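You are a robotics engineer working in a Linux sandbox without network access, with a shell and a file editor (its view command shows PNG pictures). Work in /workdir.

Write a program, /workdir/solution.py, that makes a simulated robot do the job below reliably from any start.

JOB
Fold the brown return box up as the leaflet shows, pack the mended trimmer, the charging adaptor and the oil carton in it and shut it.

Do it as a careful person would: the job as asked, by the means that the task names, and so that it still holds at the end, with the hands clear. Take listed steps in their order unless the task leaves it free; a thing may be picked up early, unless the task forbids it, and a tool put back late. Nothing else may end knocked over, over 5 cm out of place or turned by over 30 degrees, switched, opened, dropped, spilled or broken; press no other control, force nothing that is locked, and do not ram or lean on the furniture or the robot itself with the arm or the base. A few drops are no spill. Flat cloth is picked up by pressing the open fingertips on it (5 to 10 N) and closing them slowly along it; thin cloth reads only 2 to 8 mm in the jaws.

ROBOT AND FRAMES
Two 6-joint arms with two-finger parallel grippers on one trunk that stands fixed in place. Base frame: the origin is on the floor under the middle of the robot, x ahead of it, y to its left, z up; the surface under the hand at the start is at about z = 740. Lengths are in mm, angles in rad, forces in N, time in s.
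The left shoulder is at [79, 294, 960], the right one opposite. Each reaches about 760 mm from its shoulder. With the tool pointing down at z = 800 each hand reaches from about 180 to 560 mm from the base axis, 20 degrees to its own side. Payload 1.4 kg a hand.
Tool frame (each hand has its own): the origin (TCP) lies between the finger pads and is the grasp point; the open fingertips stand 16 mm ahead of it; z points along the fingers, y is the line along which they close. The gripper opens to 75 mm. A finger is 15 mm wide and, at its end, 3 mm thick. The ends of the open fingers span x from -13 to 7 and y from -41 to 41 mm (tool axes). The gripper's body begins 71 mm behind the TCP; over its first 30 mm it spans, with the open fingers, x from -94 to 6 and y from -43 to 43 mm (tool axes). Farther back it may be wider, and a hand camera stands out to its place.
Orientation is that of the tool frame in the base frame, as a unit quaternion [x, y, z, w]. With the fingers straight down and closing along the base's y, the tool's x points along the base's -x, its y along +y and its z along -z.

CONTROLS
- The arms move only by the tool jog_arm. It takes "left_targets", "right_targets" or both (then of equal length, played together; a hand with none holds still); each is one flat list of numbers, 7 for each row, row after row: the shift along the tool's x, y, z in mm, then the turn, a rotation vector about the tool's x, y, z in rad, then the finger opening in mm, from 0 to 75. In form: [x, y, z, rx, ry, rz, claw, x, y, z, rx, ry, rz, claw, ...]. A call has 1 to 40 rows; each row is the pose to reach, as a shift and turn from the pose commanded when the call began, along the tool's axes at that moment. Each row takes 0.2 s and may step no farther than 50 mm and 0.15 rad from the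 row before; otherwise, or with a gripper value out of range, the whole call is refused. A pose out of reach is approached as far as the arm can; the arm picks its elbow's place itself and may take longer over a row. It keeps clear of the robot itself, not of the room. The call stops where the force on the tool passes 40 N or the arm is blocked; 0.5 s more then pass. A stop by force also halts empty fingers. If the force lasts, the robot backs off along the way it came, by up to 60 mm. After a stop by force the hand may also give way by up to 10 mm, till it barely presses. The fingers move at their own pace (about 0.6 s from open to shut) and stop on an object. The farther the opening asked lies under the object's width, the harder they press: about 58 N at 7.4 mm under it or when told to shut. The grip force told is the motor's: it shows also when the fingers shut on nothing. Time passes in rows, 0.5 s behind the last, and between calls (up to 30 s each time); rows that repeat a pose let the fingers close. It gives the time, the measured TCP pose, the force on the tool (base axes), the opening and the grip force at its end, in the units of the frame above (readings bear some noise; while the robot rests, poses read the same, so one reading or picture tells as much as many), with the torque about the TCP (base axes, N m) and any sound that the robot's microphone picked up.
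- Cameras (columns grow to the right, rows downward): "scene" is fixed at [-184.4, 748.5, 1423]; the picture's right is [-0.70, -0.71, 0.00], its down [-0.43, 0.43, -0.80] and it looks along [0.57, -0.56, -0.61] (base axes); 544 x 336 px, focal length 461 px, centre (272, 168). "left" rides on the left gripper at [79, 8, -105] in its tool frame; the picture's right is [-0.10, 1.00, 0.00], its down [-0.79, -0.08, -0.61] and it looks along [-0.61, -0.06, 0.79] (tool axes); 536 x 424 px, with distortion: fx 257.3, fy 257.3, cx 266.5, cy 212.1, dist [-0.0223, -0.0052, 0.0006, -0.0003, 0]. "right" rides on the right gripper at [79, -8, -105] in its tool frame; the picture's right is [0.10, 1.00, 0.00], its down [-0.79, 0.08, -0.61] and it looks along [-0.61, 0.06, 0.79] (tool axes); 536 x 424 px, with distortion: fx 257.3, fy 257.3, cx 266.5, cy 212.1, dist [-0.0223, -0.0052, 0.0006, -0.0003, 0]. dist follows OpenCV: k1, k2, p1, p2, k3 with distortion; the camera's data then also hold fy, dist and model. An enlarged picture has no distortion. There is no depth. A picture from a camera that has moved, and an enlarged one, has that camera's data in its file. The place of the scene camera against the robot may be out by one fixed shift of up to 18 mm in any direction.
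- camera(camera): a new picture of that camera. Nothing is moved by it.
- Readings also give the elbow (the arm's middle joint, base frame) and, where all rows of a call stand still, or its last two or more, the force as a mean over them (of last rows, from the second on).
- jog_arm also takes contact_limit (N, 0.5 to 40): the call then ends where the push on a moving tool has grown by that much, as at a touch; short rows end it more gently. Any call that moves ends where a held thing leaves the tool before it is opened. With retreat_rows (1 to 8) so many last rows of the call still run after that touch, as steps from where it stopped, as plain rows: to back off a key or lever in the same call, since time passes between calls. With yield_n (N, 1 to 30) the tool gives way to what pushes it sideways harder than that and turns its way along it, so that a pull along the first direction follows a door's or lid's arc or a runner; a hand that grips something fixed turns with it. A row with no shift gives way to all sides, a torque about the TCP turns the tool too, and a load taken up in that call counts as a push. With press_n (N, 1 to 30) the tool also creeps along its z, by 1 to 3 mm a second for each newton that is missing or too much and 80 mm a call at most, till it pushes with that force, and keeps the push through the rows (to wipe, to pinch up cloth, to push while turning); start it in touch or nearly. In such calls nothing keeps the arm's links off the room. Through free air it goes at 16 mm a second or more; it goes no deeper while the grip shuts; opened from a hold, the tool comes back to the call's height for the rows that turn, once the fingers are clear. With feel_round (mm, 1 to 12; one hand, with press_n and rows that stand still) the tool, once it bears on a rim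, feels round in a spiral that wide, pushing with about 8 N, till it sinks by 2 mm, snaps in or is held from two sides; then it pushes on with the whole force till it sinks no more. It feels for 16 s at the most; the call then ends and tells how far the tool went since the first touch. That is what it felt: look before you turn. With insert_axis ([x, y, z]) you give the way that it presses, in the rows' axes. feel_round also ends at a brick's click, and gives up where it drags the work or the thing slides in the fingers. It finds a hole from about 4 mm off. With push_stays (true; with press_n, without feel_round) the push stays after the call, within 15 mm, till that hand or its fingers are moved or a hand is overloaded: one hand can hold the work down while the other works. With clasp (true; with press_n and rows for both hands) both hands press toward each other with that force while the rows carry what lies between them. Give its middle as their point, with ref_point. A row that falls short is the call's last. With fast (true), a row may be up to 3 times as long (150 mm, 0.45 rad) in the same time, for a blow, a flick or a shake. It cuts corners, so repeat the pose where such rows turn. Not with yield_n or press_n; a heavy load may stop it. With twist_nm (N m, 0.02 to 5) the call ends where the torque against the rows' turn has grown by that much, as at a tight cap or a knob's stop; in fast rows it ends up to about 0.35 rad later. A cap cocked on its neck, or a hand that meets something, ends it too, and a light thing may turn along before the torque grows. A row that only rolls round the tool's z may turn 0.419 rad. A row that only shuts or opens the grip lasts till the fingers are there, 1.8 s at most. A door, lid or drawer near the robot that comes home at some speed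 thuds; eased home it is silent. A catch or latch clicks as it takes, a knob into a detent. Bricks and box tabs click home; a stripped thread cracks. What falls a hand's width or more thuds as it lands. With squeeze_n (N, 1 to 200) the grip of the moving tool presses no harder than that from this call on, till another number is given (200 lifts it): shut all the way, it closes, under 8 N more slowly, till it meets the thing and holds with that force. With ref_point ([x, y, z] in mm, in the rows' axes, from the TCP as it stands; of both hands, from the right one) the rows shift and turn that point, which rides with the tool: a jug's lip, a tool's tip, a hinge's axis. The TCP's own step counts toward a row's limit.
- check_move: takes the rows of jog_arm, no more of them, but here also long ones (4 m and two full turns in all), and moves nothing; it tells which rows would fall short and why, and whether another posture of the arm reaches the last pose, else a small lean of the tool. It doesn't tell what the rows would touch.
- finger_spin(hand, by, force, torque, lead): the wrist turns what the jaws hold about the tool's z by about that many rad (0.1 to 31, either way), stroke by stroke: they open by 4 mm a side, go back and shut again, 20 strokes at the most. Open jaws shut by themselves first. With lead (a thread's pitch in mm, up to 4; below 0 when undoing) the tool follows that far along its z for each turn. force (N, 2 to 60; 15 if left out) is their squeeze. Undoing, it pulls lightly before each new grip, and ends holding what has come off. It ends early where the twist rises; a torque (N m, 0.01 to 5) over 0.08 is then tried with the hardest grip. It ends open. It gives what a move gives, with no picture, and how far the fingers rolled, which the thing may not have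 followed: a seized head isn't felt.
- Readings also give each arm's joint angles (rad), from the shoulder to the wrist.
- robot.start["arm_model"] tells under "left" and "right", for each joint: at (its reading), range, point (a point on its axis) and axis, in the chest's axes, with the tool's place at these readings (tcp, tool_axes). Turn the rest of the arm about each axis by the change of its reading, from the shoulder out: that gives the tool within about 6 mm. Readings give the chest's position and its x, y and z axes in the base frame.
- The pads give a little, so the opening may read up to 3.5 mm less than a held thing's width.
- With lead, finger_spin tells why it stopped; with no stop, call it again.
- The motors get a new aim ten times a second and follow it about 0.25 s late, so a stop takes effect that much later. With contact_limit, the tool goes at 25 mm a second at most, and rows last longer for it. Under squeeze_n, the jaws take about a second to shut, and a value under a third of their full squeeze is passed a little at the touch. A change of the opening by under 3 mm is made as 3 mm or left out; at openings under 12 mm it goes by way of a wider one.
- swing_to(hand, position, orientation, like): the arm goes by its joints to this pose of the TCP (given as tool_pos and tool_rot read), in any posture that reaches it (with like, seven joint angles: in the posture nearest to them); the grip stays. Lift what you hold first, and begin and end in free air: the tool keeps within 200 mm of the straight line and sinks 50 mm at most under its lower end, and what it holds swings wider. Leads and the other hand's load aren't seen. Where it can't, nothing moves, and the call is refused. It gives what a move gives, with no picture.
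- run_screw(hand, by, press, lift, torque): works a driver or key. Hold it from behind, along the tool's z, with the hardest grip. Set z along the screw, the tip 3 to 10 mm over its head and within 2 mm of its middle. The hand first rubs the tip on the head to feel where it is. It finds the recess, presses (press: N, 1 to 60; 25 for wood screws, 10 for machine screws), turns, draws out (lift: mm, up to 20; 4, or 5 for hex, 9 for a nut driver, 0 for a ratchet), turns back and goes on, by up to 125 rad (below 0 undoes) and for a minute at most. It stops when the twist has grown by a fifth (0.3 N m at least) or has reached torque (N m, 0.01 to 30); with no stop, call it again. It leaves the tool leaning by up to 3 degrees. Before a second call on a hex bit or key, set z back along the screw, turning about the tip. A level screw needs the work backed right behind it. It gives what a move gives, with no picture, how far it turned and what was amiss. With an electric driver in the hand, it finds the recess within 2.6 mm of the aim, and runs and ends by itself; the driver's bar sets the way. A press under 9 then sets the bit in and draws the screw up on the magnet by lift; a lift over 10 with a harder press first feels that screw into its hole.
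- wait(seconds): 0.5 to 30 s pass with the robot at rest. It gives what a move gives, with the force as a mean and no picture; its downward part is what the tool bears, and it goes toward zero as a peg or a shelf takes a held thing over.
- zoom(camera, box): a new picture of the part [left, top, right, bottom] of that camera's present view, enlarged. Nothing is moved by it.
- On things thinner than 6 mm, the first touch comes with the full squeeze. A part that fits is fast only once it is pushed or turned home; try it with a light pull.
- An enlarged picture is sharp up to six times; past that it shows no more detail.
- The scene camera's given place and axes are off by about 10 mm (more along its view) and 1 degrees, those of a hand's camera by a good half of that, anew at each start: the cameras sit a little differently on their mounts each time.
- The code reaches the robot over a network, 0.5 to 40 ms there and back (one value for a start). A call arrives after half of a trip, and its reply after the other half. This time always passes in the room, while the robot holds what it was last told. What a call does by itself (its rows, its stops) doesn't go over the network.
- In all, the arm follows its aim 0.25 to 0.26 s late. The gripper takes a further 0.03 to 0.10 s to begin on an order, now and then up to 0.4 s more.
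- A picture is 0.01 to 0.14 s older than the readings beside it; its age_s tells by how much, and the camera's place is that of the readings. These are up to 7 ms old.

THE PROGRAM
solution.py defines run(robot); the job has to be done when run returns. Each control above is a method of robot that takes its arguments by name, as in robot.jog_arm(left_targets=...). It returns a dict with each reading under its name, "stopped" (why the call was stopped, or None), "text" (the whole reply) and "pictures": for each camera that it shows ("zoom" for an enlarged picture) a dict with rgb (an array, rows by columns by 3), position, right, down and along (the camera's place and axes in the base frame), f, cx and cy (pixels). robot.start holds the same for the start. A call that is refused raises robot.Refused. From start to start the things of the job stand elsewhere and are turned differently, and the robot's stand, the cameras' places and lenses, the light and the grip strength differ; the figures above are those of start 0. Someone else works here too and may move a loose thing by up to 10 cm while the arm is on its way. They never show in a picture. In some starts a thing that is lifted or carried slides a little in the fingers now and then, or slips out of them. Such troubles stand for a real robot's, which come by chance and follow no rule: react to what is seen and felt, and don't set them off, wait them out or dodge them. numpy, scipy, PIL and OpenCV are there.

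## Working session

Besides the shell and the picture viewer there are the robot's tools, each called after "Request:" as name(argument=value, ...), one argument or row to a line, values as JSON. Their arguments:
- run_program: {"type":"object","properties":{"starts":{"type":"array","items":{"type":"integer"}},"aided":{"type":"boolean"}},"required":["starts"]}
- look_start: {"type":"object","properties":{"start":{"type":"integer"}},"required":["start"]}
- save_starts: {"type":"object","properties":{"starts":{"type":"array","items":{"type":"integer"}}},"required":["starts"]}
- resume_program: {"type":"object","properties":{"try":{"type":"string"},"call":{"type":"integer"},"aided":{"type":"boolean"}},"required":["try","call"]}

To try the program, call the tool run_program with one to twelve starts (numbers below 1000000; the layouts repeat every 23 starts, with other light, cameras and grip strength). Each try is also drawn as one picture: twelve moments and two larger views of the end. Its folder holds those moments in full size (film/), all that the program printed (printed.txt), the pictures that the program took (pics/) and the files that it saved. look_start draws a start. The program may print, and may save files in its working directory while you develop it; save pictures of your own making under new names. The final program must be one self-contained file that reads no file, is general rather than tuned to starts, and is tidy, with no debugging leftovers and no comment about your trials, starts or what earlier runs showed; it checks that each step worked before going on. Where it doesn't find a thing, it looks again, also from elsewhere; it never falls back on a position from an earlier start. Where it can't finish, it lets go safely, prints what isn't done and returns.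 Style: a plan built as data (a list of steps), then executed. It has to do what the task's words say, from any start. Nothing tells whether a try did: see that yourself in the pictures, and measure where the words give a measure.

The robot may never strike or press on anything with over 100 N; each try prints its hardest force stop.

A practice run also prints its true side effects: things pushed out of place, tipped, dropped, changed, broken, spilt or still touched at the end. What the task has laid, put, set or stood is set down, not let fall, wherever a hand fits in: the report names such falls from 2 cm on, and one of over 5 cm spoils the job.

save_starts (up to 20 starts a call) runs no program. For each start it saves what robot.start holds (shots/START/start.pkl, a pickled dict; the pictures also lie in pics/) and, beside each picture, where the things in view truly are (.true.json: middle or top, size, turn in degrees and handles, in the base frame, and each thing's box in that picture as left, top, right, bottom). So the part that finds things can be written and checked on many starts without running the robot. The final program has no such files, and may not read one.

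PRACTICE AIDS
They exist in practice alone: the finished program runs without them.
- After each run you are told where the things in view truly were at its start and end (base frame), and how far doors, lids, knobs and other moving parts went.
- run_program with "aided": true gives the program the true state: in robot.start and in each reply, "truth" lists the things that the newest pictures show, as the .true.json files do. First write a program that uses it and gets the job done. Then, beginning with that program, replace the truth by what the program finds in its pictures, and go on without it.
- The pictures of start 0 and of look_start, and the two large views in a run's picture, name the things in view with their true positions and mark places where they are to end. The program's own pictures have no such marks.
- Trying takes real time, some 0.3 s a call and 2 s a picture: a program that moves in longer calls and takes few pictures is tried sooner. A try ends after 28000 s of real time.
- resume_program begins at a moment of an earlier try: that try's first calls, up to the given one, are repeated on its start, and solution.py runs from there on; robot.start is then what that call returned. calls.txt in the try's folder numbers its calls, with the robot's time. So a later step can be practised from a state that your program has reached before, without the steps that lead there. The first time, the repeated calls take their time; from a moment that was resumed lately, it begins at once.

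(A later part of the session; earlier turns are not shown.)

```bash
cd /workdir; cat src/a_geo.py src/d_survey.py; sed -n 1,245p src/b_see.py | grep -n "class Tracker" 
```

```text
"""Folds the return box up, packs the three things in it and shuts it.

Lengths are in mm, forces in N and angles in degrees unless a name says otherwise. The box frame has its origin on the
table under the middle of the base panel, u (x) towards the far side wall and v (y) towards the lid. A fold angle is 0
when the panel lies flat and 90 when it stands square.
"""
import copy
import re
from collections import namedtuple
from itertools import product
import cv2
import numpy as np
from scipy.spatial.distance import cdist
from scipy.spatial.transform import Rotation
SECTION('Geometry')
EU,EV,UP=np.eye(3)
DOWN=np.diag([-1.,1,-1])
TABLE=740.
CARD=2.6
def sin(degrees): return np.sin(np.radians(degrees))
def cos(degrees): return np.cos(np.radians(degrees))
def unit(v):
    v=np.asarray(v,float); return v/np.linalg.norm(v,axis=-1,keepdims=True)
def capped(v,most): return v*most/max(most,np.linalg.norm(v))
def turn(vector):
    """The rotation matrix of a rotation vector in degrees."""
    return cv2.Rodrigues(np.radians(np.asarray(vector,float)))[0]
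def rx(degrees): return turn(EU*degrees)
def ry(degrees): return turn(EV*degrees)
def rz(degrees): return turn(UP*degrees)
def pose(position,R=np.eye(3)):
    T=np.eye(4); T[:3,:3]=R; T[:3,3]=position; return T
def inv(T): return pose(-T[:3,:3].T@T[:3,3],T[:3,:3].T)
def xf(T,points): return np.asarray(points,float)@T[:3,:3].T+T[:3,3]
def twist(T):
    """A pose as a shift and a rotation vector."""
    return np.r_[T[:3,3],Rotation.from_matrix(T[:3,:3]).as_rotvec(degrees=True)]
def untwist(x): return pose(x[:3],turn(x[3:6]))
def shifted(T,d): return pose(T[:3,3]+d,T[:3,:3])
def between(A,B,t): return A@untwist(twist(inv(A)@B)*t)
def about(point,R): return pose(point-R@point,R)
def on_table(x,y,yaw): return pose([x,y,TABLE],rz(yaw))
def place_of(T):
    """The x, y and yaw of a pose."""
    return np.array([T[0,3],T[1,3],np.degrees(np.arctan2(T[1,0]-T[0,1],T[0,0]+T[1,1]))])
def frame(z,y):
    z=unit(z); y=unit(y-z*(z@y)); return np.c_[np.cross(y,z),y,z]
def lattice(*axes): return np.array(list(product(*axes)),float)
def inside(polygon,points):
    a,b,q=polygon[None],np.roll(polygon,-1,0)[None],points[:,None]; crosses=(a[...,1]>q[...,1])!=(b[...,1]>q[...,1])
    x=a[...,0]+(q[...,1]-a[...,1])*(b[...,0]-a[...,0])/np.where(crosses,b[...,1]-a[...,1],1)
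    return (crosses&(q[...,0]<x)).sum(1)%2==1
class Trouble(Exception):
    """A step did not go as it should."""
SECTION('The blank and the things to pack')
Panel=namedtuple('Panel','parent pivot axis outline')
def make_panels():
    def mirrored(*half): return np.array([*half,*[(-u,v) for u,v in half[::-1]]],float)
    panels={'base':Panel(None,None,None,mirrored((101.5,-86.7),(101.5,86.7))),
        'front':Panel('base',-86.7*EV,-EU,mirrored((102.1,-137.7),(102.1,-86.7))),
        'top':Panel('front',-137.7*EV,-EU,mirrored((99.1,-144.4),(99.1,-137.7))),
        'inner':Panel('top',-144.4*EV,-EU,mirrored((39.8,-193.2),(40.8,-196.1),(70.7,-196.1),(71.7,-193.2),(96.4,-193.2),(99.1,-144.4))),
        'back':Panel('base',86.7*EV,EU,mirrored((101.5,86.7),(101.5,137.6))),
        'lid':Panel('back',137.6*EV,EU,mirrored((98.2,137.6),(98.2,301))),
        'flap':Panel('lid',301*EV,EU,mirrored((92.2,301),(80.4,343.3)))}
    wall=[(101.5,-83.2),(153,-83.2),(153,83.2),(101.5,83.2)]
    front_ear=[(105.6,-142.9),(141.2,-142.9),(151.1,-122.7),(151.1,-83.2),(105.6,-83.2)]
    back_ear=[(105.6,83.2),(151.1,83.2),(151.1,121.4),(141.2,141.6),(105.6,141.6)]
    wing=[(98.2,144),(110.6,149.1),(121,159),(131.3,174.5),(140,191.8),(140,277.5),(98.2,294.2)]
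    for side,sign in (('near',-1),('far',1)):
        for name,parent,pivot,axis,outline in ((side,'base',sign*101.5*EU,-sign*EV,wall),(side+' front ear',side,-83.2*EV,-EU,front_ear),(side+' back ear',side,83.2*EV,EU,back_ear),(side+' wing','lid',sign*97.5*EU,-sign*EV,wing)):
            panels[name]=Panel(parent,pivot,axis,(np.array(outline)*[sign,1])[::sign])
    return panels
PANELS=make_panels()
NAMES=list(PANELS)
SLOTS=[np.array([(a,-82.5),(a,-77),(b,-77),(b,-82.5)]) for a,b in ((38,74.1),(-74.1,-38))]
def family(name):
    """A panel and all that hang on it."""
    return [name]+[n for child,panel in PANELS.items() if panel.parent==name for n in family(child)]
def panel_poses(angles):
    poses={'base':pose(UP*CARD/2)}
    for name in NAMES[1:]:
        panel=PANELS[name]; poses[name]=poses[panel.parent]@about(panel.pivot,turn(panel.axis*angles.get(name,0.)))
    return poses
def panel_grid(outline,pitch=11.):
    points=lattice(*[np.linspace(a,b,int((b-a)/pitch)+2) for a,b in zip(outline.min(0)+.5,outline.max(0)-.5)],[0])
    return points[inside(outline,points[:,:2])]
GRID={name:panel_grid(panel.outline) for name,panel in PANELS.items()}
def card_points(angles,skip=(),above=8.):
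    points=np.concatenate([np.zeros((0,3))]+[xf(T,GRID[name]) for name,T in panel_poses(angles).items() if name not in skip]); return points[points[:,2]>above]
Item=namedtuple('Item','size chamfer pins slot')
ITEMS={'trimmer':Item((127,33,24),7,0,-2),'adaptor':Item((50,38,25),1,18,-60),'oil carton':Item((72,28,24),0,0,54)}
def item_corners(name,T):
    half=np.divide(ITEMS[name].size,2); signs=lattice(*[(-1,1)]*3)
    return xf(T,np.concatenate([signs*(half-ITEMS[name].chamfer*(1-axis)) for axis in np.eye(3)])+UP*half[2])
def item_points(name,T):
    length,width,height=ITEMS[name].size
    return xf(T,lattice(*[np.linspace(-d/2,d/2,int(d/12)+2) for d in (length+2*ITEMS[name].pins,width)],(0,height)))
SECTION('The arms')
HANDS=('left','right')
OTHER={'left':'right','right':'left'}
SHOULDER={'left':np.array([60.,300,960]),'right':np.array([60.,-300,960])}
JOINT_MIN=np.array([-147.8,-88,2,-88,2,-118])
JOINT_MAX=np.array([147.8,118,175,88,178,118])
JOINT_SIGN=np.array([1,1,1,1,-1,1])
STIFFNESS=np.array([80.,80,80,10,10,10])
UPPER_ARM,FOREARM=264.,252.3
DECK=np.array([163.,434,888])
Posture=namedtuple('Posture','joints reach points axes')
def cross(a,b): return np.array([a[1]*b[2]-a[2]*b[1],a[2]*b[0]-a[0]*b[2],a[0]*b[1]-a[1]*b[0]])
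def posture(hand,T):
    """The joint angles for the tool at T, the reach to spare, and a point on and the direction of each joint's axis."""
    R=T[:3,:3]; z=R[:,2]; base=SHOULDER[hand]; wrist=T[:3,3]+R@[-44,0,-166.3]-base
    yaw=np.arctan2(wrist[1],wrist[0]); out=np.array([np.cos(yaw),np.sin(yaw),0]); across=np.array([-out[1],out[0],0])
    link=unit(z-across*(z@across)); knuckle=wrist-74*link; r,height=knuckle@out-20,knuckle[2]; span=np.hypot(r,height)
    upper=np.arctan2(height,r)+np.arccos(np.clip((UPPER_ARM**2+span**2-FOREARM**2)/(2*UPPER_ARM*span),-1,1))
    elbow=UPPER_ARM*np.array([np.cos(upper),np.sin(upper)]); fore=np.arctan2(height-elbow[1],r-elbow[0])-.2402
    pitch=(np.arctan2(link[2],link@out)+1.5*np.pi)%(2*np.pi)-1.5*np.pi; fifth=cross(across,link)
    joints=[yaw,np.pi/2-upper,upper-fore,fore-pitch,np.pi/2+np.arcsin(np.clip(z@across,-1,1)),np.arctan2(cross(fifth,R[:,0])@z,fifth@R[:,0])]
    points=base+np.array([0*UP,20*out,out*(20+elbow[0])+UP*elbow[1],knuckle,wrist,wrist])
    return Posture(np.degrees(joints),UPPER_ARM+FOREARM-span,points,np.array([UP,across,across,across,fifth,z]))
def joint_room(joints): return np.minimum(joints-JOINT_MIN,JOINT_MAX-joints)[[0,1,3,4,5]].min()
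def bend(hand,T,by):
    """The tool's pose when the joints are turned by these angles."""
    arm=posture(hand,T)
    for point,axis,angle in list(zip(arm.points,arm.axes,by))[::-1]: T=about(point,turn(axis*angle))@T
    return T
def lever(hand,T,at):
    arm=posture(hand,T); return np.cross(arm.axes,xf(T,at)-arm.points)
def loaded(hand,T,force,at):
    """The command under which the soft arm stands at T and pushes with this force at a point of the tool."""
    return bend(hand,T,np.degrees(lever(hand,T,at)@force/1000/STIFFNESS))
def compliance(hand,T,at):
    """How far a point of the tool gives, in mm for each N."""
    J=lever(hand,T,at); return (J.T/STIFFNESS)@J/1000
LINKS=[('finger a',(0,2,12),(-8,10,-50),3),('finger b',(0,2,12),(-8,10,-50),3),('finger a',(-2,28,-55),(-99,19,-52),3),('finger b',(-2,28,-55),(-99,19,-52),3),
    ('tool',(-98,59,-74),(5,62,-74),3),('tool',(-98,-59,-74),(5,-62,-74),3),('tool',(-46,0,-100),(-43,0,-186),30),('tool',(99,0,-129),(-20,0,-118),4),
    ('wrist',(-4,0,-14),(74,0,4),30),('wrist',(-18,-7,-39),(70,0,-25),31),('forearm',(-4,-4,9),(-2,6,10),44),('forearm',(-25,0,0),(-35,7,-240),31),('upper arm',(5,0,0),(0,0,-264),47)]
def capsules(arm,T,width):
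    """The arm as capsules: rows of start, end and radius."""
    _,shoulder,elbow,knuckle,wrist,_=arm.points; across=arm.axes[1]; mirror=T*[1,-1,1,1]
    frames={'tool':T,'finger a':shifted(T,T[:3,1]*width/2),'finger b':shifted(mirror,mirror[:3,1]*width/2),'wrist':pose(wrist,np.c_[-arm.axes[4],across,unit(wrist-knuckle)])}
    for name,start,end in (('forearm',elbow,knuckle),('upper arm',shoulder,elbow)):
        along=unit(end-start); frames[name]=pose(end,np.array([cross(across,along),across,along]).T)
    return np.array([(*xf(frames[name],(a,b)).ravel(),radius) for name,a,b,radius in LINKS])
def hand_bulk(T,width):
    """Capsules that fill out the gripper's body, its camera and the backs of its fingers."""
    rows=np.array([(-80,y,-86,-8,y,-86,15) for y in (36,-36,0)]+[(82,-10,-118,82,10,-118,22)]+[(-4,k*(width/2+2),12,-55,k*(width/2+8),-46,3) for k in (1,-1)])
    return np.c_[xf(T,rows[:,:3]),xf(T,rows[:,3:6]),rows[:,6]]
def arm_gap(a,b):
    """The least distance between two sets of capsules."""
    a,b=a[...,:,None,:],b[...,None,:,:]; d,e,r=a[...,3:6]-a[...,:3],b[...,3:6]-b[...,:3],a[...,:3]-b[...,:3]
    dd,ee,de,dr,er=[(p*q).sum(-1) for p,q in ((d,d),(e,e),(d,e),(d,r),(e,r))]
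    s=np.clip((de*er-dr*ee)/(dd*ee-de*de+1e-6),0,1); t=np.clip((de*s+er)/ee,0,1); s=np.clip((de*t-dr)/dd,0,1)
    return (np.linalg.norm(r+d*s[...,None]-e*t[...,None],axis=-1)-a[...,6]-b[...,6]).min()
def point_gap(caps,points):
    if not len(points): return 99.
    start,d=caps[:,:3],caps[:,3:6]-caps[:,:3]; dd=(d*d).sum(1); along=points@d.T-(start*d).sum(1); t=np.clip(along/dd,0,1)
    square=(points*points).sum(1)[:,None]-2*points@start.T+(start*start).sum(1)-2*t*along+t*t*dd
    return (np.sqrt(np.maximum(square.min(0),0))-caps[:,6]).min()
def trunk_gap(caps):
    """The least distance of the hand and wrist from the robot's deck and shoulders."""
    caps=caps[:-2]; t=np.linspace(0,1,6)[:,None,None]; x,y,z=np.moveaxis(caps[:,:3]*(1-t)+caps[:,3:6]*t,-1,0)
    d=np.stack([x-DECK[0],np.abs(y)-DECK[1],np.maximum(z-DECK[2],780-z)]); deck=np.linalg.norm(np.maximum(d,0),axis=0)+np.minimum(d.max(0),0)
    shoulder=np.sqrt((x-60)**2+(np.abs(y)-300)**2+np.maximum(z-980,0)**2)-61
    return (np.minimum(deck,shoulder)-caps[:,6]).min()
SECTION('Finding the things')
SURVEY=((300,195,1000,0),(410,170,1010,24),(265,150,975,-7),(350,260,1030,12),(330,120,1000,6))
FOUND=.62
def map_table(cell,shots):
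    """Takes the table top, its near edge and the leaflet from the pictures. False while they do not show the leaflet."""
    top=np.zeros_like(cell.table); edges=[]; feet=[foot for foot in (find_leaflet(*shot) for shot in shots) if foot is not None]
    for view,camera in shots:
        shown,table,card=from_above(view,camera,view.table,view.card>.5); green=cv2.morphologyEx((shown&table).astype(np.uint8),cv2.MORPH_OPEN,np.ones((5,5),np.uint8))>0
        top|=green; first=green.argmax(0); columns=np.arange(len(first))
        edges+=list(TABLE_X[first[green.any(0)&(first>3)&shown[first-4,columns]&~card[first-2,columns]&(np.abs(TABLE_Y-50)<300)]])
    if not feet or not top.any(): return False
    start,end=min(feet,key=lambda foot:foot[1,1]-foot[0,1]); back=np.r_[unit(end-start)[::-1]*[1,-1]*.5,1]
    cell.leaflet=np.array([(*point,TABLE)+back*height for point in np.linspace(start,end,25) for height in range(0,271,18)])
    nearest=TABLE_X[top.any(1).argmax()]; edges=[x for x in edges if x<nearest+35]; cell.table_edge=np.median(edges) if len(edges)>25 else nearest
    cell.table=cv2.fillConvexPoly(top.astype(np.uint8),cv2.convexHull(np.argwhere(top)[:,::-1]),1)>0
    return True
def survey(cell):
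    """Finds the blank, the table top, the leaflet and the things to pack."""
    shots=[]; mapped=False
    for count,(x,y,z,tilt) in enumerate(SURVEY,1):
        attempt(cell.travel,{hand:Way(inv(cell.box())@pose([x,side*y,z],DOWN@ry(-tilt)),75) for hand,side in zip(HANDS,(1,-1))})
        for hand in HANDS:
            if not shots: cell.tracker.set_box(on_table(420,130,15),15,3)
            if cell.look(hand,far=not shots): shots.append((cell.views[hand],cell.camera(hand)))
        mapped=count>1 and map_table(cell,shots)
        if mapped:
            found={name:max((cell.spot(*shot,name) for shot in shots),key=lambda fit:fit[1]) for name in ITEMS}
            cell.items={name:T for name,(T,quality) in found.items() if quality>FOUND}
            if len(cell.items)==len(ITEMS) and len(cell.mounts)==2 and (cell.table_edge>220 or count>2): return
    if not mapped: raise Trouble('the %s is not to be seen'%('leaflet' if shots else 'blank'))
def find(cell,name):
    """Looks for a thing where it was last seen, then over the rest of the table."""
    last=[cell.items.pop(name)[:3,3]] if name in cell.items else []
    for point in last+[cell.box()[:3,3]]+[(x,y,TABLE) for y in (-170,-330,0) for x in (cell.table_edge+110,cell.table_edge+290)]:
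        try: choice=cell.choose([o for hand in HANDS for o in cell.viewpoints(hand,xf(inv(cell.box()),point))])
        except Trouble: continue
        hand=choice.work.hand; cell.travel({hand:choice.work.ways[0],OTHER[hand]:choice.helper.ways[0]}); cell.look(hand)
        T,quality=cell.spot(cell.views[hand],cell.camera(hand),name)
        if quality>FOUND:
            cell.items[name]=T; return
    raise Trouble('the %s is not to be seen'%name)
206:class Tracker:
```

```bash
cd /workdir; cat src/b_see.py
```

```text
SECTION('Seeing')
def camera_axes(right,down,along):
    u,_,v=np.linalg.svd(np.c_[right,down,along]); return u@v
MOUNT={hand:pose([79,8*s,-105],camera_axes((-.097*s,.9953,0),(-.787,-.0767*s,-.6121),(-.6093,-.0594*s,.7908))) for hand,s in zip(HANDS,(1,-1))}
class View:
    """A hand camera's picture, its colours balanced on the table top. The mask marks what the robot hides."""
    def __init__(self,picture,cast=None):
        rgb=np.asarray(picture['rgb'],np.float32); self.size=np.array(rgb.shape[1::-1]); self.mask=np.zeros(rgb.shape[:2],np.uint8)
        self.focal=np.array([picture['f'],picture.get('fy',picture['f'])]); self.centre=np.array([picture['cx'],picture['cy']])-.5; self.dist=picture.get('dist',np.zeros(5))
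        self.cast=self.find_cast(rgb,cast); balanced=rgb/np.exp(np.float32([self.cast[0],0,self.cast[1]]))
        self.light=rgb.mean(-1); self.brown=balanced@np.float32([1,-.3,-.7]); soft=cv2.GaussianBlur(balanced,(0,0),1.)+3
        self.red,self.blue=np.log(soft[...,0]/soft[...,1]),np.log(soft[...,2]/soft[...,1]); self.lit=np.clip((soft[...,1]-14)/22,0,1)
        self.card=np.clip((soft@np.float32([1,-.3,-.7])/soft[...,1]-.22)/.12,-1,1)*self.lit; self.table=(np.hypot(self.red,self.blue)<.11)&(self.lit>.5)
    @staticmethod
    def find_cast(rgb,known):
        """The table's colour: the peak of the chroma histogram that has the card's peak beside it."""
        pixels=cv2.GaussianBlur(rgb,(0,0),1.5)[::2,::2]; pixels=pixels[(pixels.mean(-1)>35)&(pixels.max(-1)<250)]+1
        bins=np.arange(-.4,.7,.01),np.arange(-.7,.2,.01); counts=np.histogram2d(*np.log(pixels[:,::2]/pixels[:,1:2]).T,bins=bins)[0]
        counts=np.sqrt(cv2.GaussianBlur(counts,(0,0),2)); score=counts+np.roll(counts,(-33,12),(0,1))
        centre,radius=((-.08,-.25),.16) if known is None else (known,.05); casts=lattice(bins[0][:-1]+.005,bins[1][:-1]+.005)
        return casts[np.where(np.linalg.norm(casts-centre,axis=1)>radius,-1,score.ravel()).argmax()]
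    def project(self,points):
        """Pixels of points in the camera's frame."""
        x,y=np.moveaxis(points[...,:2]/np.maximum(points[...,2:],1e-3),-1,0); k1,k2,p1,p2,k3=self.dist; r2=np.minimum(x*x+y*y,3); k=1+r2*(k1+r2*(k2+r2*k3))
        return np.clip(np.stack([x*k+2*p1*x*y+p2*(r2+2*x*x),y*k+p1*(r2+2*y*y)+2*p2*x*y],-1)*self.focal+self.centre,-4000,4000)
    def onto(self,camera,pixels,height):
        """Where the sight lines through these pixels meet a level plane."""
        q=(pixels-self.centre)/self.focal; one=np.ones((len(q),1))
        for _ in range(4): q=q-(self.project(np.c_[q,one])-pixels)/self.focal
        rays=np.c_[q,one]@camera[:3,:3].T; return camera[:3,3]+rays*((height-camera[2,3])/np.minimum(rays[:,2:],-1e-3))
    def shows(self,pixels,margin=3): return ((pixels>margin)&(pixels<self.size-1-margin)).all(-1)&(self.at(self.mask,pixels)==0)
    def at(self,image,pixels):
        q=np.clip(np.round(pixels),0,self.size-1).astype(int); return image[q[...,1],q[...,0]]
    def fill(self,hulls,grow=0):
        """The pixels covered by the convex hulls of these point sets in the camera's frame."""
        image=np.zeros_like(self.mask)
        for points in hulls:
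            points=points[points[:,2]>5]
            if len(points)>2: cv2.fillConvexPoly(image,cv2.convexHull((self.project(points)*8).astype(np.int32)),1,shift=3)
        return cv2.dilate(image,cv2.getStructuringElement(cv2.MORPH_ELLIPSE,(2*grow+1,2*grow+1))) if grow else image
    def find_edges(self,image,pixels,normals,radius,either=False,along=1.2):
        """How far along each normal the image drops (or, with either, steps), and how strongly."""
        tangents=normals[:,::-1]*[-1,1]; line=normals[:,None]*np.arange(-radius-4,radius+4.1,.5)[:,None]; profile=0
        for k in range(-2,3):
            q=((pixels+tangents*k*along)[:,None]+line).astype(np.float32)
            profile=profile+cv2.remap(image,q[...,0],q[...,1],cv2.INTER_LINEAR,borderMode=cv2.BORDER_REPLICATE)/5
        k=np.arange(-8,9)*.5; kernel=-k*np.exp(-k*k/2.42); kernel/=kernel[kernel>0].sum()
        step=cv2.filter2D(profile,-1,kernel[None].astype(np.float32))[:,8:-8]; size=np.abs(step)
        strength=np.where(np.reshape(either,(-1,1)),size,step)/(cv2.dilate(np.abs(profile),np.ones((1,13),np.uint8))[:,8:-8]+4)
        d=np.arange(-radius,radius+.1,.5); rows=np.arange(len(pixels)); i=(strength*np.exp(-(d/radius)**2/2.42)).argmax(1); found=(i>0)&(i<len(d)-1); i=np.clip(i,1,len(d)-2)
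        for _ in range(2): i=np.clip(i-1+np.argmax([size[rows,i+j] for j in (-1,0,1)],0),1,len(d)-2)
        a,b,c=[size[rows,i+j] for j in (-1,0,1)]
        return d[i]+.5*np.clip((a-c)/np.minimum(2*(a-2*b+c),-1e-6),-.5,.5),np.where(found&(strength[rows,i]>.1),strength[rows,i],0)
def solve(residuals,x,mean,prior,weights,scale):
    """Robust Gauss-Newton with a Gaussian prior: the estimate, its residuals and its covariance."""
    information=np.linalg.inv(prior)
    for _ in range(3):
        r=residuals(x); J=np.stack([(residuals(x+e)-r)/.02 for e in np.eye(len(x))*.02],1); w=weights/(1+(r/scale)**2)**2
        H=J.T@(J*w[:,None])+information; x=x-np.linalg.solve(H,J.T@(w*r)+information@(x-mean))
    return x,residuals(x),np.linalg.inv(H)
FINGER=np.array([(7,0,16),(-4,0,16),(7,3,16),(-4,3,16),(7,7.5,-12),(-28,7.5,-16),(-28,0,-16),(7,0,-66),(9,26,-66),(-58,0,-48),(-58,26,-50),(-58,0,-66)])
PALM=np.array([(x,y,z) for x in (-94,9) for y in (-52,52) for z in (-50 if x<0 else -64,-101)])
TIP_LINES=[((6.5,2.3,14.5),(6.5,6.2,-8),9),((6.5,7.4,-12.5),(6.5,13.2,-26),4),((6.5,.3,15.9),(6.5,1.9,15.9),3),((4.5,-.3,16.3),(-3.5,-.3,16.3),4),((-6,-.3,14.6),(-16,-.3,3),5)]
def hand_hulls(width): return [(FINGER+EV*width/2)*[1,s,1] for s in (-1,1)]+[PALM]
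def fit_mount(view,mount):
    """The camera's pose on the tool from the outline of the open fingertips, and the share of that outline that fits."""
    points=np.concatenate([np.linspace(a,b,n) for a,b,n in TIP_LINES])+38.2*EV; lines=np.array([unit(np.subtract(b,a)) for a,b,n in TIP_LINES for _ in range(n)])
    side=np.repeat([-1,1],len(points)); flip=np.c_[side**2,side,side**2]; points,lines=np.r_[points,points]*flip,np.r_[lines,lines]*flip
    def outline(x):
        T=inv(mount@untwist(x)); p=view.project(xf(T,points)); n=unit(view.project(xf(T,points+lines))-p)[:,::-1]*[1,-1]
        return p,n*np.sign(((p-view.project(xf(T,flip*[2,40.5,-8])))*n).sum(1))[:,None]
    def residuals(x): return ((view.project(xf(inv(mount@untwist(x)),points))-found)*n).sum(1)
    x=zero=np.zeros(6); p,n=outline(x); shifts=np.arange(-45,46); log=np.log(cv2.GaussianBlur(view.light,(0,0),1.)+8); q=np.round(p).astype(int)[:,:,None,None]
    slope=sum(cv2.Sobel(log,-1,1-k,k)[q[:,1]+shifts[:,None],q[:,0]+shifts]/8*n[:,k,None,None] for k in (0,1))
    a,b=[np.clip(slope[side==s],-.08,.08).mean(0).astype(np.float32) for s in (-1,1)]
    i=np.unravel_index((a+cv2.dilate(b,np.ones((13,31),np.uint8))).argmax(),a.shape)
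    j=np.unravel_index((b-9*((np.abs(shifts-shifts[i[0]])[:,None]>6)|(np.abs(shifts-shifts[i[1]])>15))).argmax(),b.shape)
    found=p+np.where(side[:,None]<0,shifts[[i[1],i[0]]],shifts[[j[1],j[0]]]); prior=np.diag([6,6,6,.4,.4,.8])**2; x,r,_=solve(residuals,x,zero,prior,4.*side**2,100)
    for radius in (3,2,1.5):
        p,n=outline(x); off,strength=view.find_edges(cv2.GaussianBlur(view.light,(0,0),.6),p,-n,radius); found=p-n*off[:,None]
        x,r,_=solve(residuals,x,zero,prior,(strength>0)*6.,radius/2)
    good=(strength>0)&(np.abs(r)<.8); return mount@untwist(x),min(good[side==s].mean() for s in (-1,1))
def make_edges(pitch=5.):
    """Samples along all outlines: panel, point, outward normal, and the panel that folds there (0 at a cut edge)."""
    rows=[]
    for index,outline in [(i,PANELS[n].outline) for i,n in enumerate(NAMES)]+[(0,slot) for slot in SLOTS]:
        for a,b in zip(outline,np.roll(outline,-1,0)):
            length=np.linalg.norm(b-a); along=(b-a)/length; normal=along[::-1]*[1,-1]; count=round((length-2)/pitch)
            for point in a+along*(1+(length-2)*(np.arange(count)[:,None]+.5)/max(count,1)):
                beside=[i for i,n in enumerate(NAMES) if i!=index and inside(PANELS[n].outline,(point+normal*.6)[None])[0]]
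                rows.append((index,*point,0,*normal,0,max(index,*beside) if beside else 0))
    rows=np.array(rows); return rows[:,0].astype(int),rows[:,1:4],rows[:,4:7],rows[:,7].astype(int)
EDGE_PANEL,EDGE_POINT,EDGE_NORMAL,EDGE_FOLD=make_edges()
def card_in_line(poses,eye,points,own,beyond=False):
    """Which sight lines from the eye meet another panel before their points (or, with beyond, at or past them)."""
    met=np.zeros(len(points),bool)
    for i,(name,T) in enumerate(poses.items()):
        e,p=xf(inv(T),eye),xf(inv(T),points); drop=e[2]-p[:,2]; s=e[2]/np.where(np.abs(drop)<1e-6,1e-6,drop); past=(s-1)*np.linalg.norm(p-e,axis=1)
        crossing=(past>-4 if beyond else (past<-1.5)&(s>0))&(own!=i)&~met
        if crossing.any(): met[crossing]=inside(PANELS[name].outline,(e+(p[crossing]-e)*s[crossing,None])[:,:2])
    return met
class Edges:
    """The edges of the named panels that the box does not hide from an eye, in the box frame."""
    def __init__(self,angles,eye,names=NAMES):
        poses=panel_poses(angles); fold=np.array([angles.get(n,0.) for n in NAMES])[EDGE_FOLD]
        index=np.flatnonzero(np.isin(EDGE_PANEL,[NAMES.index(n) for n in names])&((EDGE_FOLD==0)|(fold>25)&(fold<135))); own,fold=EDGE_PANEL[index],fold[index]
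        T=np.array(list(poses.values()))[own]; normals=np.einsum('nij,nj->ni',T[:,:3,:3],EDGE_NORMAL[index])
        sight=unit(eye-self.placed(T,EDGE_POINT[index])); face=np.sign((sight*T[:,:3,2]).sum(1))
        cut_seen=((sight*normals).sum(1)>.25)&(fold==0); cut_lit=cut_seen&(normals[:,2]>.55)
        local=EDGE_POINT[index]+np.outer(np.where(cut_lit,-face,face),UP*CARD/2)-EDGE_NORMAL[index]*((face>0)*np.tan(np.radians(fold/2))*CARD/2)[:,None]
        points=self.placed(T,local); inward=np.where(cut_lit[:,None],T[:,:3,2]*face[:,None],-normals)
        seen=~(card_in_line(poses,eye,points,own)|card_in_line(poses,eye,points+inward*2.5,own))
        self.own,self.local,self.points,self.inward=own[seen],local[seen],points[seen],inward[seen]; self.along=np.cross(T[:,:3,2],normals)[seen]
        self.outward=unit(np.cross(self.along,sight[seen])); facing=(self.outward*self.inward).sum(1); self.outward*=-np.sign(facing)[:,None]; self.grazing=np.abs(facing)<.12
        self.on_card=card_in_line(poses,eye,self.points+self.outward*2.5,self.own,beyond=True); self.either=self.on_card&~(cut_seen&~cut_lit)[seen]
    @staticmethod
    def placed(T,local): return np.einsum('nij,nj->ni',T[:,:3,:3],local)+T[:,:3,3]
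    def moved(self,angles,rows): return self.placed(np.array(list(panel_poses(angles).values()))[self.own[rows]],self.local[rows])
    def match(self,view,camera,radius):
        """The samples in view, their normals in the picture, where the picture has them, and how much each counts."""
        T=inv(camera); p=view.project(xf(T,self.points)); t=view.project(xf(T,self.points+self.along))-p; length=np.linalg.norm(t,axis=1)+1e-9
        n=t[:,::-1]*[1,-1]/length[:,None]; n*=np.sign(((view.project(xf(T,self.points+self.outward))-p)*n).sum(1))[:,None]
        shown=view.shows(p,4)&(view.at(view.mask,p+n*.6*radius)==0)&(view.at(view.mask,p-n*.6*radius)==0)
        rows=np.flatnonzero(shown&(xf(T,self.points)[:,2]>25)&(length>.1)&~self.grazing); p,n=p[rows],n[rows]
        off,strength=view.find_edges(view.brown,p,n,radius,self.either[rows],2.) if len(rows) else np.zeros((2,0))
        return rows,n,p+n*off[:,None],np.minimum(strength/.35,1),np.minimum(length[rows]*1.25,1)
def search_box(view,camera,angles,names,span,step,yaws,pull=0.):
    """The shift and turn of the box in its own frame at which its outline best parts card from table."""
    edges=Edges(angles,camera[:3,3],names); rim=~edges.on_card; points,out=edges.points[rim][::2],edges.outward[rim][::2]*(2+step*.6)
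    core=card_points(angles,set(NAMES)-set(names),0)[::9]; weights=np.r_[np.ones(len(points)),-np.ones(len(points)),np.full(len(core),.5)]
    points=np.r_[points-out,points+out,core]; shifts=lattice(*[np.arange(-span,span+1,step)]*2,[0]); T=inv(camera); best=(-np.inf,None)
    for yaw in yaws:
        seen=xf(T,points@rz(yaw).T)+(shifts@T[:3,:3].T)[:,None]; p=view.project(seen)
        score=(view.at(view.card,p)*(view.shows(p)&(seen[...,2]>25)))@weights-pull*(np.linalg.norm(shifts,axis=1)+3*abs(yaw))
        if score.max()>best[0]: best=(score.max(),pose(shifts[score.argmax()],rz(yaw)))
    return best[1]
Sighting=namedtuple('Sighting','step covariance angles good share')
def fit_box(view,camera,prior,angles,radii,names=NAMES,free=()):
    """Fits the edges to the picture: a step of the camera in the box frame, and the free fold angles."""
    x=mean=np.r_[np.zeros(6),[angles.get(n,0.) for n in free]]; spread=np.eye(len(x))*9.; spread[:6,:6]=prior
    def folds(x): return {**angles,**dict(zip(free,x[6:]))}
    def residuals(x): return ((view.project(xf(inv(camera@untwist(x)),edges.moved(folds(x),rows) if free else edges.points[rows]))-found)*normals).sum(1)
    for radius in radii:
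        now=camera@untwist(x); edges=Edges(folds(x),now[:3,3],names); rows,normals,found,strength,size=edges.match(view,now,radius)
        if len(rows)<8: return Sighting(np.zeros(6),prior,angles,0,0.)
        rim=~edges.on_card[rows]; x,r,covariance=solve(residuals,x,mean,spread,strength*size*np.where(rim,1,.3)/(radius/4+.5)**2,radius/2)
    good=(strength>0)&(np.abs(r)<1.4); weight=np.where(rim,1,.25)
    return Sighting(x[:6],covariance[:6,:6],folds(x),int(good.sum()),good@weight/weight.sum())
def scan_fold(view,camera,angles,name,low,high):
    """The fold angle in this range at which a panel's edges and outline best agree with the picture."""
    moving=family(name); T=inv(camera); trials=np.arange(low,high+.1,2.); scores=[]
    def cover(angles,names):
        poses=panel_poses(angles); return view.fill([xf(T@poses[n],EDGE_POINT[EDGE_PANEL==NAMES.index(n)]) for n in names])
    evidence=view.card*(view.mask==0)*(cover(angles,set(NAMES)-set(moving))==0)
    for angle in trials:
        trial={**angles,name:angle}; edges=Edges(trial,camera[:3,3],moving); rows,_,found,strength,size=edges.match(view,camera,2.5)
        off=np.linalg.norm(found-view.project(xf(T,edges.points[rows])),axis=1); scores.append((np.minimum(strength*1.4,1)*np.exp(-off**2/8)-.25)@size+(evidence*cover(trial,moving)).sum()/80)
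    return float(trials[np.argmax(scores)])
def item_pixels(view,name):
    """The pixels of a thing's own colour, and all that may belong to it."""
    light=cv2.GaussianBlur(view.light,(0,0),1.); table=view.table&(view.mask==0)
    ground=(cv2.blur(light*table,(91,91))+1e-3*np.median(light))/(cv2.blur(table.astype(np.float32),(91,91))+1e-3)
    grey=(view.red>.07)&(view.red<.34)&(view.blue>-.02)&(view.blue<.45); white=grey&(view.blue<.3)&(light>.75*ground); blue=view.blue>.45; green=(view.red<-.3)&~blue
    patches=cv2.connectedComponents(cv2.morphologyEx((green|(light>1.5*ground)&(view.card<0)).astype(np.uint8),cv2.MORPH_CLOSE,np.ones((7,7),np.uint8)))[1]; green=np.bincount(patches[green],minlength=patches.max()+1)[patches]>40
    own,rest={'trimmer':(blue,grey|(light<.45*ground)),'adaptor':(white&(light>1.1*ground),white),'oil carton':(green,view.red<-.14)}[name]
    return own&(view.mask==0),own|rest
def find_item(view,camera,name,allowed):
    """A thing's pose on the table from its outline, and how well the outline fits."""
    own,whole=item_pixels(view,name); length,width,height=ITEMS[name].size; T=inv(camera); best=(None,0.)
    count,labels,stats,_=cv2.connectedComponentsWithStats(cv2.morphologyEx(own.astype(np.uint8),cv2.MORPH_CLOSE,np.ones((7,7),np.uint8)))
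    evidence=np.where(whole,1.,-1.).astype(np.float32)*(view.mask==0)
    def cover(place): return view.fill([xf(T,item_corners(name,on_table(*place)))])
    for label in np.argsort(-stats[1:,4])[:7]+1:
        blob=np.argwhere(labels==label)[:,::-1]; points=view.onto(camera,blob.astype(float),TABLE+.7*height)
        centre,(a,b),yaw=cv2.minAreaRect(points[:,:2].astype(np.float32))
        if not (.45*length<max(a,b)<length+45 and .5*width<min(a,b)<width+40 and allowed(np.array(centre))): continue
        hull=np.zeros_like(view.mask); cv2.fillConvexPoly(hull,cv2.convexHull(blob),1); votes=np.maximum(evidence,2.*hull-1); fits=[]
        for start in (yaw,yaw+90) if name=='adaptor' else (yaw+90*(b>a),):
            place=np.array([*centre,start]); score=(votes*cover(place)).sum()
            for size in (8,8,4,4,2,2,1):
                for move in np.r_[np.eye(3),-np.eye(3)]*size:
                    trial=place+rz(place[2])@move; value=(votes*cover(trial)).sum()
                    if value>score: place,score=trial,value
            fits.append((score,*place))
        score,*place=max(fits); covered=cover(place); ring=cv2.dilate(covered,np.ones((11,11),np.uint8))-cv2.dilate(covered,np.ones((3,3),np.uint8))
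        corners=view.project(xf(T,item_corners(name,on_table(*place)))); area=max(cv2.contourArea(cv2.convexHull(corners.astype(np.float32))),covered.sum())
        quality=score/area-(ring*(own|(view.blue>.45)&(view.mask==0))).sum()/max(ring.sum(),1)*1.5
        if quality>best[1]: best=(on_table(*place),quality)
    return best
TABLE_X,TABLE_Y=np.arange(100,900,5.),np.arange(-600,700,5.)
def from_above(view,camera,*images):
    """Which cells of the table's plane are in view, and the images at these cells."""
    seen=xf(inv(camera),np.stack(np.meshgrid(TABLE_X,TABLE_Y,TABLE,indexing='ij'),-1)[:,:,0]); p=view.project(seen); shown=view.shows(p)&(seen[...,2]>50)
    return shown,*[view.at(image,p) for image in images]
def find_leaflet(view,camera):
    """The ends of the leaflet's foot: the straight line at which the table gives way to white. None if it is not seen."""
    shown,red,blue,light,table=from_above(view,camera,view.red,view.blue,view.light,view.table)
    white=shown&(red>.06)&(red<.34)&(blue>-.04)&(light>1.25*np.roll(light,3,0)); foot=white&np.roll(shown&table,3,0)&(TABLE_X>450)[:,None]
    columns=np.flatnonzero(foot.any(0)); points=np.c_[TABLE_X[foot.argmax(0)[columns]],TABLE_Y[columns]]; best=points[:0]
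    for slope in np.arange(-.5,.5,.01):
        level=points@[1,-slope]; near=np.abs(level[:,None]-level)<5
        if len(points) and near.sum(1).max()>len(best): best=points[near[near.sum(1).argmax()]]
    if len(best)<25: return None
    line=np.polyfit(best[:,1],best[:,0],1); low,high=np.percentile(best[:,1],(2,98)); ends=np.array([min(low-8,high-410),max(high+8,low+410)])
    return np.c_[np.polyval(line,ends)-3,ends]
class Tracker:
    """A Kalman filter over the box's place and each arm's error: joint offsets, a shift, and a rest that fades as it moves."""
    REST=np.array([1.5,1.5,1.2,.5,.5,.35])
    ARM=np.r_[.7,1,1,3,2,3,6,6,5,REST]
    FIRST={'left':3,'right':18}
    ANCHOR={'left':pose([380,100,790],DOWN),'right':pose([380,-100,790],DOWN)}
    def __init__(self):
        self.x=np.zeros(33); self.P=np.diag(np.r_[30,30,5,self.ARM,self.ARM]**2); self.last={}
    def box(self): return on_table(*self.x[:3])
    def set_box(self,T,mm,degrees):
        self.x[:3]=place_of(T); self.P[:3]=0; self.P[:,:3]=0; self.loosen(mm,degrees)
    def loosen(self,mm,degrees): self.P[:3,:3]+=np.diag([mm,mm,degrees])**2
    def joint_error(self,hand): return self.x[self.FIRST[hand]:][:6]*JOINT_SIGN
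    def true(self,hand,T,x=None):
        """Where the tool truly is when it reads T."""
        error=(self.x if x is None else x)[self.FIRST[hand]:]; anchor=self.ANCHOR[hand]; T=bend(hand,T,error[:6]); drift=(bend(hand,anchor,error[:6])-anchor)[:3,3]
        return pose(T[:3,3]-drift+error[6:9]+error[9:12],turn(error[12:15])@T[:3,:3])
    def reading(self,hand,wanted):
        """What the tool reads when it truly is at the wanted pose."""
        T=wanted
        for _ in range(3):
            true=self.true(hand,T); T=pose(T[:3,3]+wanted[:3,3]-true[:3,3],wanted[:3,:3]@true[:3,:3].T@T[:3,:3])
        return T
    def fade(self,hand,T):
        if hand in self.last:
            d=twist(inv(self.last[hand])@T); kept=np.exp(-np.linalg.norm([*d[:3]/250,*d[3:]/70,.08])); rest=slice(self.FIRST[hand]+9,self.FIRST[hand]+15)
            self.x[rest]*=kept; self.P[rest]*=kept; self.P[:,rest]*=kept; self.P[rest,rest]+=np.diag(self.REST**2*(1-kept**2))
        self.last[hand]=T
    def predict(self,hand,T,mount):
        """The camera's pose in the box frame, its Jacobian and its covariance."""
        def camera(x): return inv(on_table(*x[:3]))@self.true(hand,T,x)@mount
        now=camera(self.x); J=np.zeros((6,33))
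        for i in (0,1,2,*range(self.FIRST[hand],self.FIRST[hand]+15)): J[:,i]=twist(inv(now)@camera(self.x+np.eye(33)[i]*.05))/.05
        return now,J,J@self.P@J.T
    def update(self,J,prior,sighting):
        """Takes a sighting in. One that is far off the prediction means that the box has moved."""
        weight=np.linalg.inv(sighting.covariance); information=weight-np.linalg.inv(prior)
        if sighting.step@np.linalg.solve(prior,sighting.step)>10: self.loosen(20,6)
        gain=self.P@J.T@np.linalg.inv(np.eye(6)+information@J@self.P@J.T); self.x=self.x+gain@weight@sighting.step
        P=self.P-gain@information@J@self.P; self.P=(P+P.T)/2
```

```bash
cd /workdir; ls runs | tail -5; grep -h -i "meet" runs/073_*/log.txt | cut -c1-260 | head -12; grep -h -i -m3 "meet" runs/073_10/calls.txt runs/073_10/printed.txt | cut -c1-400; cat lg.sh; sed -n '/MARK 8/,$p' runs/073_10/log.txt | cut -c1-200 | head -30
```

```text
072_start7
073_start10
073_start12
073_start2
073_start7
  STOP travel t821  left hand out of reach, approached as far as the arm can: row 2 (row 2: the arm would meet
  STOP travel t824  left hand out of reach, approached as far as the arm can: row 1 (row 1: the arm would meet
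  STOP travel t826  left hand out of reach, approached as far as the arm can: row 1 (row 1: the arm would meet
  STOP travel t828  left hand out of reach, approached as far as the arm can: row 1 (row 1: the arm would meet
  STOP travel t832  left hand out of reach, approached as far as the arm can: row 1 (row 1: the arm would meet
  STOP travel t834  left hand out of reach, approached as far as the arm can: row 1 (row 1: the arm would meet
  STOP travel t836  left hand out of reach, approached as far as the arm can: row 1 (row 1: the arm would meet
  STOP travel t838  left hand out of reach, approached as far as the arm can: row 1 (row 1: the arm would meet
  STOP travel t842  left hand out of reach, approached as far as the arm can: row 1 (row 1: the arm would meet
#!/bin/bash
# notable lines
for d in "$@"; do echo "== $d"; grep -E "MARK|STOP|Trouble|BAD|FAILED|BOXERR|slid|aside|GAVE|Error|File|WATCH|!" runs/${d/_/_start}/log.txt | sed -E 's/Trouble while trying to [^:]*:/TROUBLE/; s/^MARK ([0-9]+) ([0-9]+)\.[0-9].*/M\1@\2/; s/\.( |\])/\1/g; s/ +/ /g' | cut -c1-130 | tr '\n' ';' | fold -w 4000; echo; donegrep: runs/073_10/calls.txt: No such file or directory
grep: runs/073_10/printed.txt: No such file or directory
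sed: can't read runs/073_10/log.txt: No such file or directory
```

```bash
cd /workdir; grep -h -i "meet" runs/073_start*/calls.txt runs/073_start*/printed.txt | cut -c1-330 | head -5; ls runs/073_start10; sed -n '/MARK 8/,$p' runs/073_start10/log.txt | cut -c1-170 | head -16;  sed -n '/MARK 8/,$p' runs/073_start12/log.txt | cut -c1-170 | head -14; grep -h -i "meet\|refus" runs/073_start{7,12}/log.txt | cut -c1-260 | head -8
```

```text
calls.txt
film
film.png
log.txt
looks.pkl
pics
printed.txt
solution.py
state_0.pkl
state_1.pkl
state_17.pkl
state_2.pkl
state_3.pkl
state_4.pkl
state_5.pkl
state_6.pkl
state_7.pkl
state_8.pkl
MARK 8 740.6 fold the front wall up and over the ears [677s]
  plan [381. 149.   6.] r[-45,1,24|(0,60),30,0]7 r[-45,1,24|80,45,0]7
  #71 lock_front_wall l BOXERR [-1. 14. -0.] 
  STOP travel t821  left hand out of reach, approached as far as the arm can: row 2 (row 2: the arm would meet
Trouble while trying to fold the front wall up and over the ears: an arm was stopped on its way.
  STOP travel t824  left hand out of reach, approached as far as the arm can: row 1 (row 1: the arm would meet
  #72 attempt l BOXERR [-1. 18. -0.] inner!100/82 top!10/30
  plan [371. 139.   7.] r[-35,1,24|(0,45),30,0]6 r[-35,1,24|80,45,0]2
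  STOP travel t826  left hand out of reach, approached as far as the arm can: row 1 (row 1: the arm would meet
Trouble while trying to fold the front wall up and over the ears: an arm was stopped on its way.
  STOP travel t828  left hand out of reach, approached as far as the arm can: row 1 (row 1: the arm would meet
  #73 attempt l BOXERR [-3. 17. -0.] 
  plan [369. 138.   7.] r[-35,1,24|(0,45),30,0]6 r[-35,1,24|80,45,0]2
  STOP travel t832  left hand out of reach, approached as far as the arm can: row 1 (row 1: the arm would meet
Trouble while trying to fold the front wall up and over the ears: an arm was stopped on its way.
  STOP travel t834  left hand out of reach, approached as far as the arm can: row 1 (row 1: the arm would meet
MARK 8 760.0 fold the front wall up and over the ears [749s]
  plan [378. 156.   6.] r[-45,1,24|(0,60),30,0]5 r[-45,1,24|80,45,0]7
  STOP follow t775 stopped in row 2 (right hand): the force on the tool passed its limit at 40
Trouble while trying to fold the front wall up and over the ears: the right hand is blocked.
  plan [377. 157.   6.] r[-55,1,18|(0,60),30,0]8 r[-55,1,18|80,60,0]4
  #84 lock_front_wall r BOXERR [ -7. -21.   0.]  49/0.42 45/0.40 92/0.67
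Trouble while trying to fold the front wall up and over the ears: the inner wall does not roll down.
  #85 attempt l  37/0.12 29/0.13 240/0.63
  #86 slide r inner!88/68
   drew 2 [364. 225.   7.] [400. 150.   7.] est [400. 151.   7.] true [399. 158.   7.]
  #88 slide r BOXERR [ -5. -11.  -0.] 
  slid [364. 224.   7.] > [400. 150.   7.] [394. 147.   7.]
  plan [394. 147.   7.] r[-55,1,24|(0,60),30,0]10 r[-55,1,24|80,45,0]13
  #90 lock_front_wall r BOXERR [ -6. -27.  -0.] 
```

```bash
cd /workdir; cat tl.py; cat tmp/w10.py; cat tmp/ed.py; grep -c . runs/07[0-3]_start*/log.txt
```

```text
"""offline replay of recorded looks"""
import os,sys,pickle,time,glob
os.environ['OMP_NUM_THREADS']=os.environ['OPENBLAS_NUM_THREADS']='1'
SECTION=lambda s:None
for f in sorted(os.listdir('src')):
    if f.endswith('.py'): exec(compile(open('src/'+f).read(),'src/'+f,'exec'))
from vt import load
from PIL import Image
np.set_printoptions(precision=1,suppress=True,linewidth=200)
def records(d):
    f=open(d+'/looks.pkl','rb'); out=[]; pics=[p[:-4] for p in sorted(glob.glob(d+'/pics/*.png'),key=lambda p:int(os.path.basename(p).split('_')[0])) if not os.path.basename(p).startswith('000')]
    while True:
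        try: r=pickle.load(f)
        except EOFError: return out
        r['file']=pics[r['pic']-1]; r['dir']=d; out.append(r)
def cell_of(r):
    c=Cell.__new__(Cell); d=copy.deepcopy(r['state']); c.tracker=Tracker(); c.tracker.__dict__.update(d.pop('tracker')); c.__dict__.update(d); c.views={}; pic=load(r['file'])
    class R:
        def camera(m,camera): return {'pictures':{camera:pic}}
    c.robot=R(); c.pic=pic; return c
def draw(c,hand,angles=None,sc=1):
    v=c.views[hand]; im=np.clip(c.pic['rgb']*150./np.percentile(v.light,85),0,255).astype(np.uint8); im=cv2.resize(im,None,fx=sc,fy=sc,interpolation=cv2.INTER_CUBIC)
    cs,_=cv2.findContours(cv2.resize(v.mask,None,fx=sc,fy=sc),cv2.RETR_LIST,cv2.CHAIN_APPROX_NONE); cv2.drawContours(im,cs,-1,(80,80,255),1)
    C=inv(c.box())@c.camera(hand); e=Edges(angles or c.angles,C[:3,3]); rows,n,found,st,size=e.match(v,C,2.5); p=v.project(xf(inv(C),e.points[rows])); off=np.linalg.norm(found-p,axis=1)
    for a,s,o,oc in zip(p,st,off,e.on_card[rows]): cv2.circle(im,tuple(np.round((a+.5)*sc-.5).astype(int)),1,(0,255,255) if s>0 and o<1.4 else (255,0,255) if oc else (255,0,0),-1)
    return im
def sheet(tiles,cols=3):
    while len(tiles)%cols: tiles.append(tiles[0]*0)
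    Image.fromarray(np.vstack([np.hstack(tiles[i:i+cols]) for i in range(0,len(tiles),cols)])).save('tmp/i.png')
if __name__=='__main__':
    tiles=[]
    for a in sys.argv[1:]:
        run,ps=a.split(':'); R={r['pic']:r for r in records(glob.glob('runs/'+run.replace('_','_start'))[0]) if 'hand' in r}
        for p in ps.split(','):
            r=R[int(p.strip('t'))]; c=cell_of(r); ok=c.look(r['hand'],r['folds'],r['far'],r.get('held',False)); im=draw(c,r['hand'],{**c.angles,**r['known']} if 't' in p else None)
            cv2.putText(im,'%s #%s %s '%(run,p,ok)+' '.join('%s %.0f(%.0f)'%(n,c.angles[n],r['known'].get(n,0)) for n in r['folds'] or ()),(4,14),0,.5,(255,255,0)); tiles.append(im)
    sheet(tiles)
import sys; sys.path.insert(0,'.')
from tl import *
for run in sys.argv[1:]:
    print(run)
    for r in records('runs/'+run.replace('_','_start')):
        if 'hand' not in r or r['who']!='lock_front_wall': continue
        c=cell_of(r); b0=place_of(c.box()); ok=c.look(r['hand'],r['folds'],r['far'],r.get('held',False)); b=r['box']; B=on_table(*b['centre'][:2],b['yaw'])
        print(' #%d'%r['pic'],r['hand'][0],ok,'est',b0,place_of(c.box()),'true',place_of(B),'R',xf(inv(c.box())@c.true('right'),TIP),'w%.0f'%c.width('right'),'F',c.box()[:3,:3].T@c.reply['right_contact_force'],{k[:7]:round(v) for k,v in r['seen'].items() if k in HEM+('near','far')})
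import sys
def sub(f,a,b):
    s=open('/workdir/'+f).read(); assert s.count(a)==1,(f,s.count(a),a[:60]); open('/workdir/'+f,'w').write(s.replace(a,b))
def between(f,a,z,b):
    """replace from a up to (not including) z"""
    s=open('/workdir/'+f).read(); assert s.count(a)==1,(f,s.count(a),a[:60]); i=s.index(a); j=s.index(z,i+1) if z else len(s); open('/workdir/'+f,'w').write(s[:i]+b+s[j:])
runs/070_start10/log.txt:15
runs/070_start12/log.txt:4
runs/070_start16/log.txt:4
runs/070_start2/log.txt:5
runs/071_start11/log.txt:4
runs/071_start14/log.txt:4
runs/071_start19/log.txt:5
runs/071_start20/log.txt:4
runs/072_start1/log.txt:129
runs/072_start10/log.txt:260
runs/072_start17/log.txt:143
runs/072_start7/log.txt:63
runs/073_start10/log.txt:78
runs/073_start12/log.txt:96
runs/073_start2/log.txt:67
runs/073_start7/log.txt:164
```

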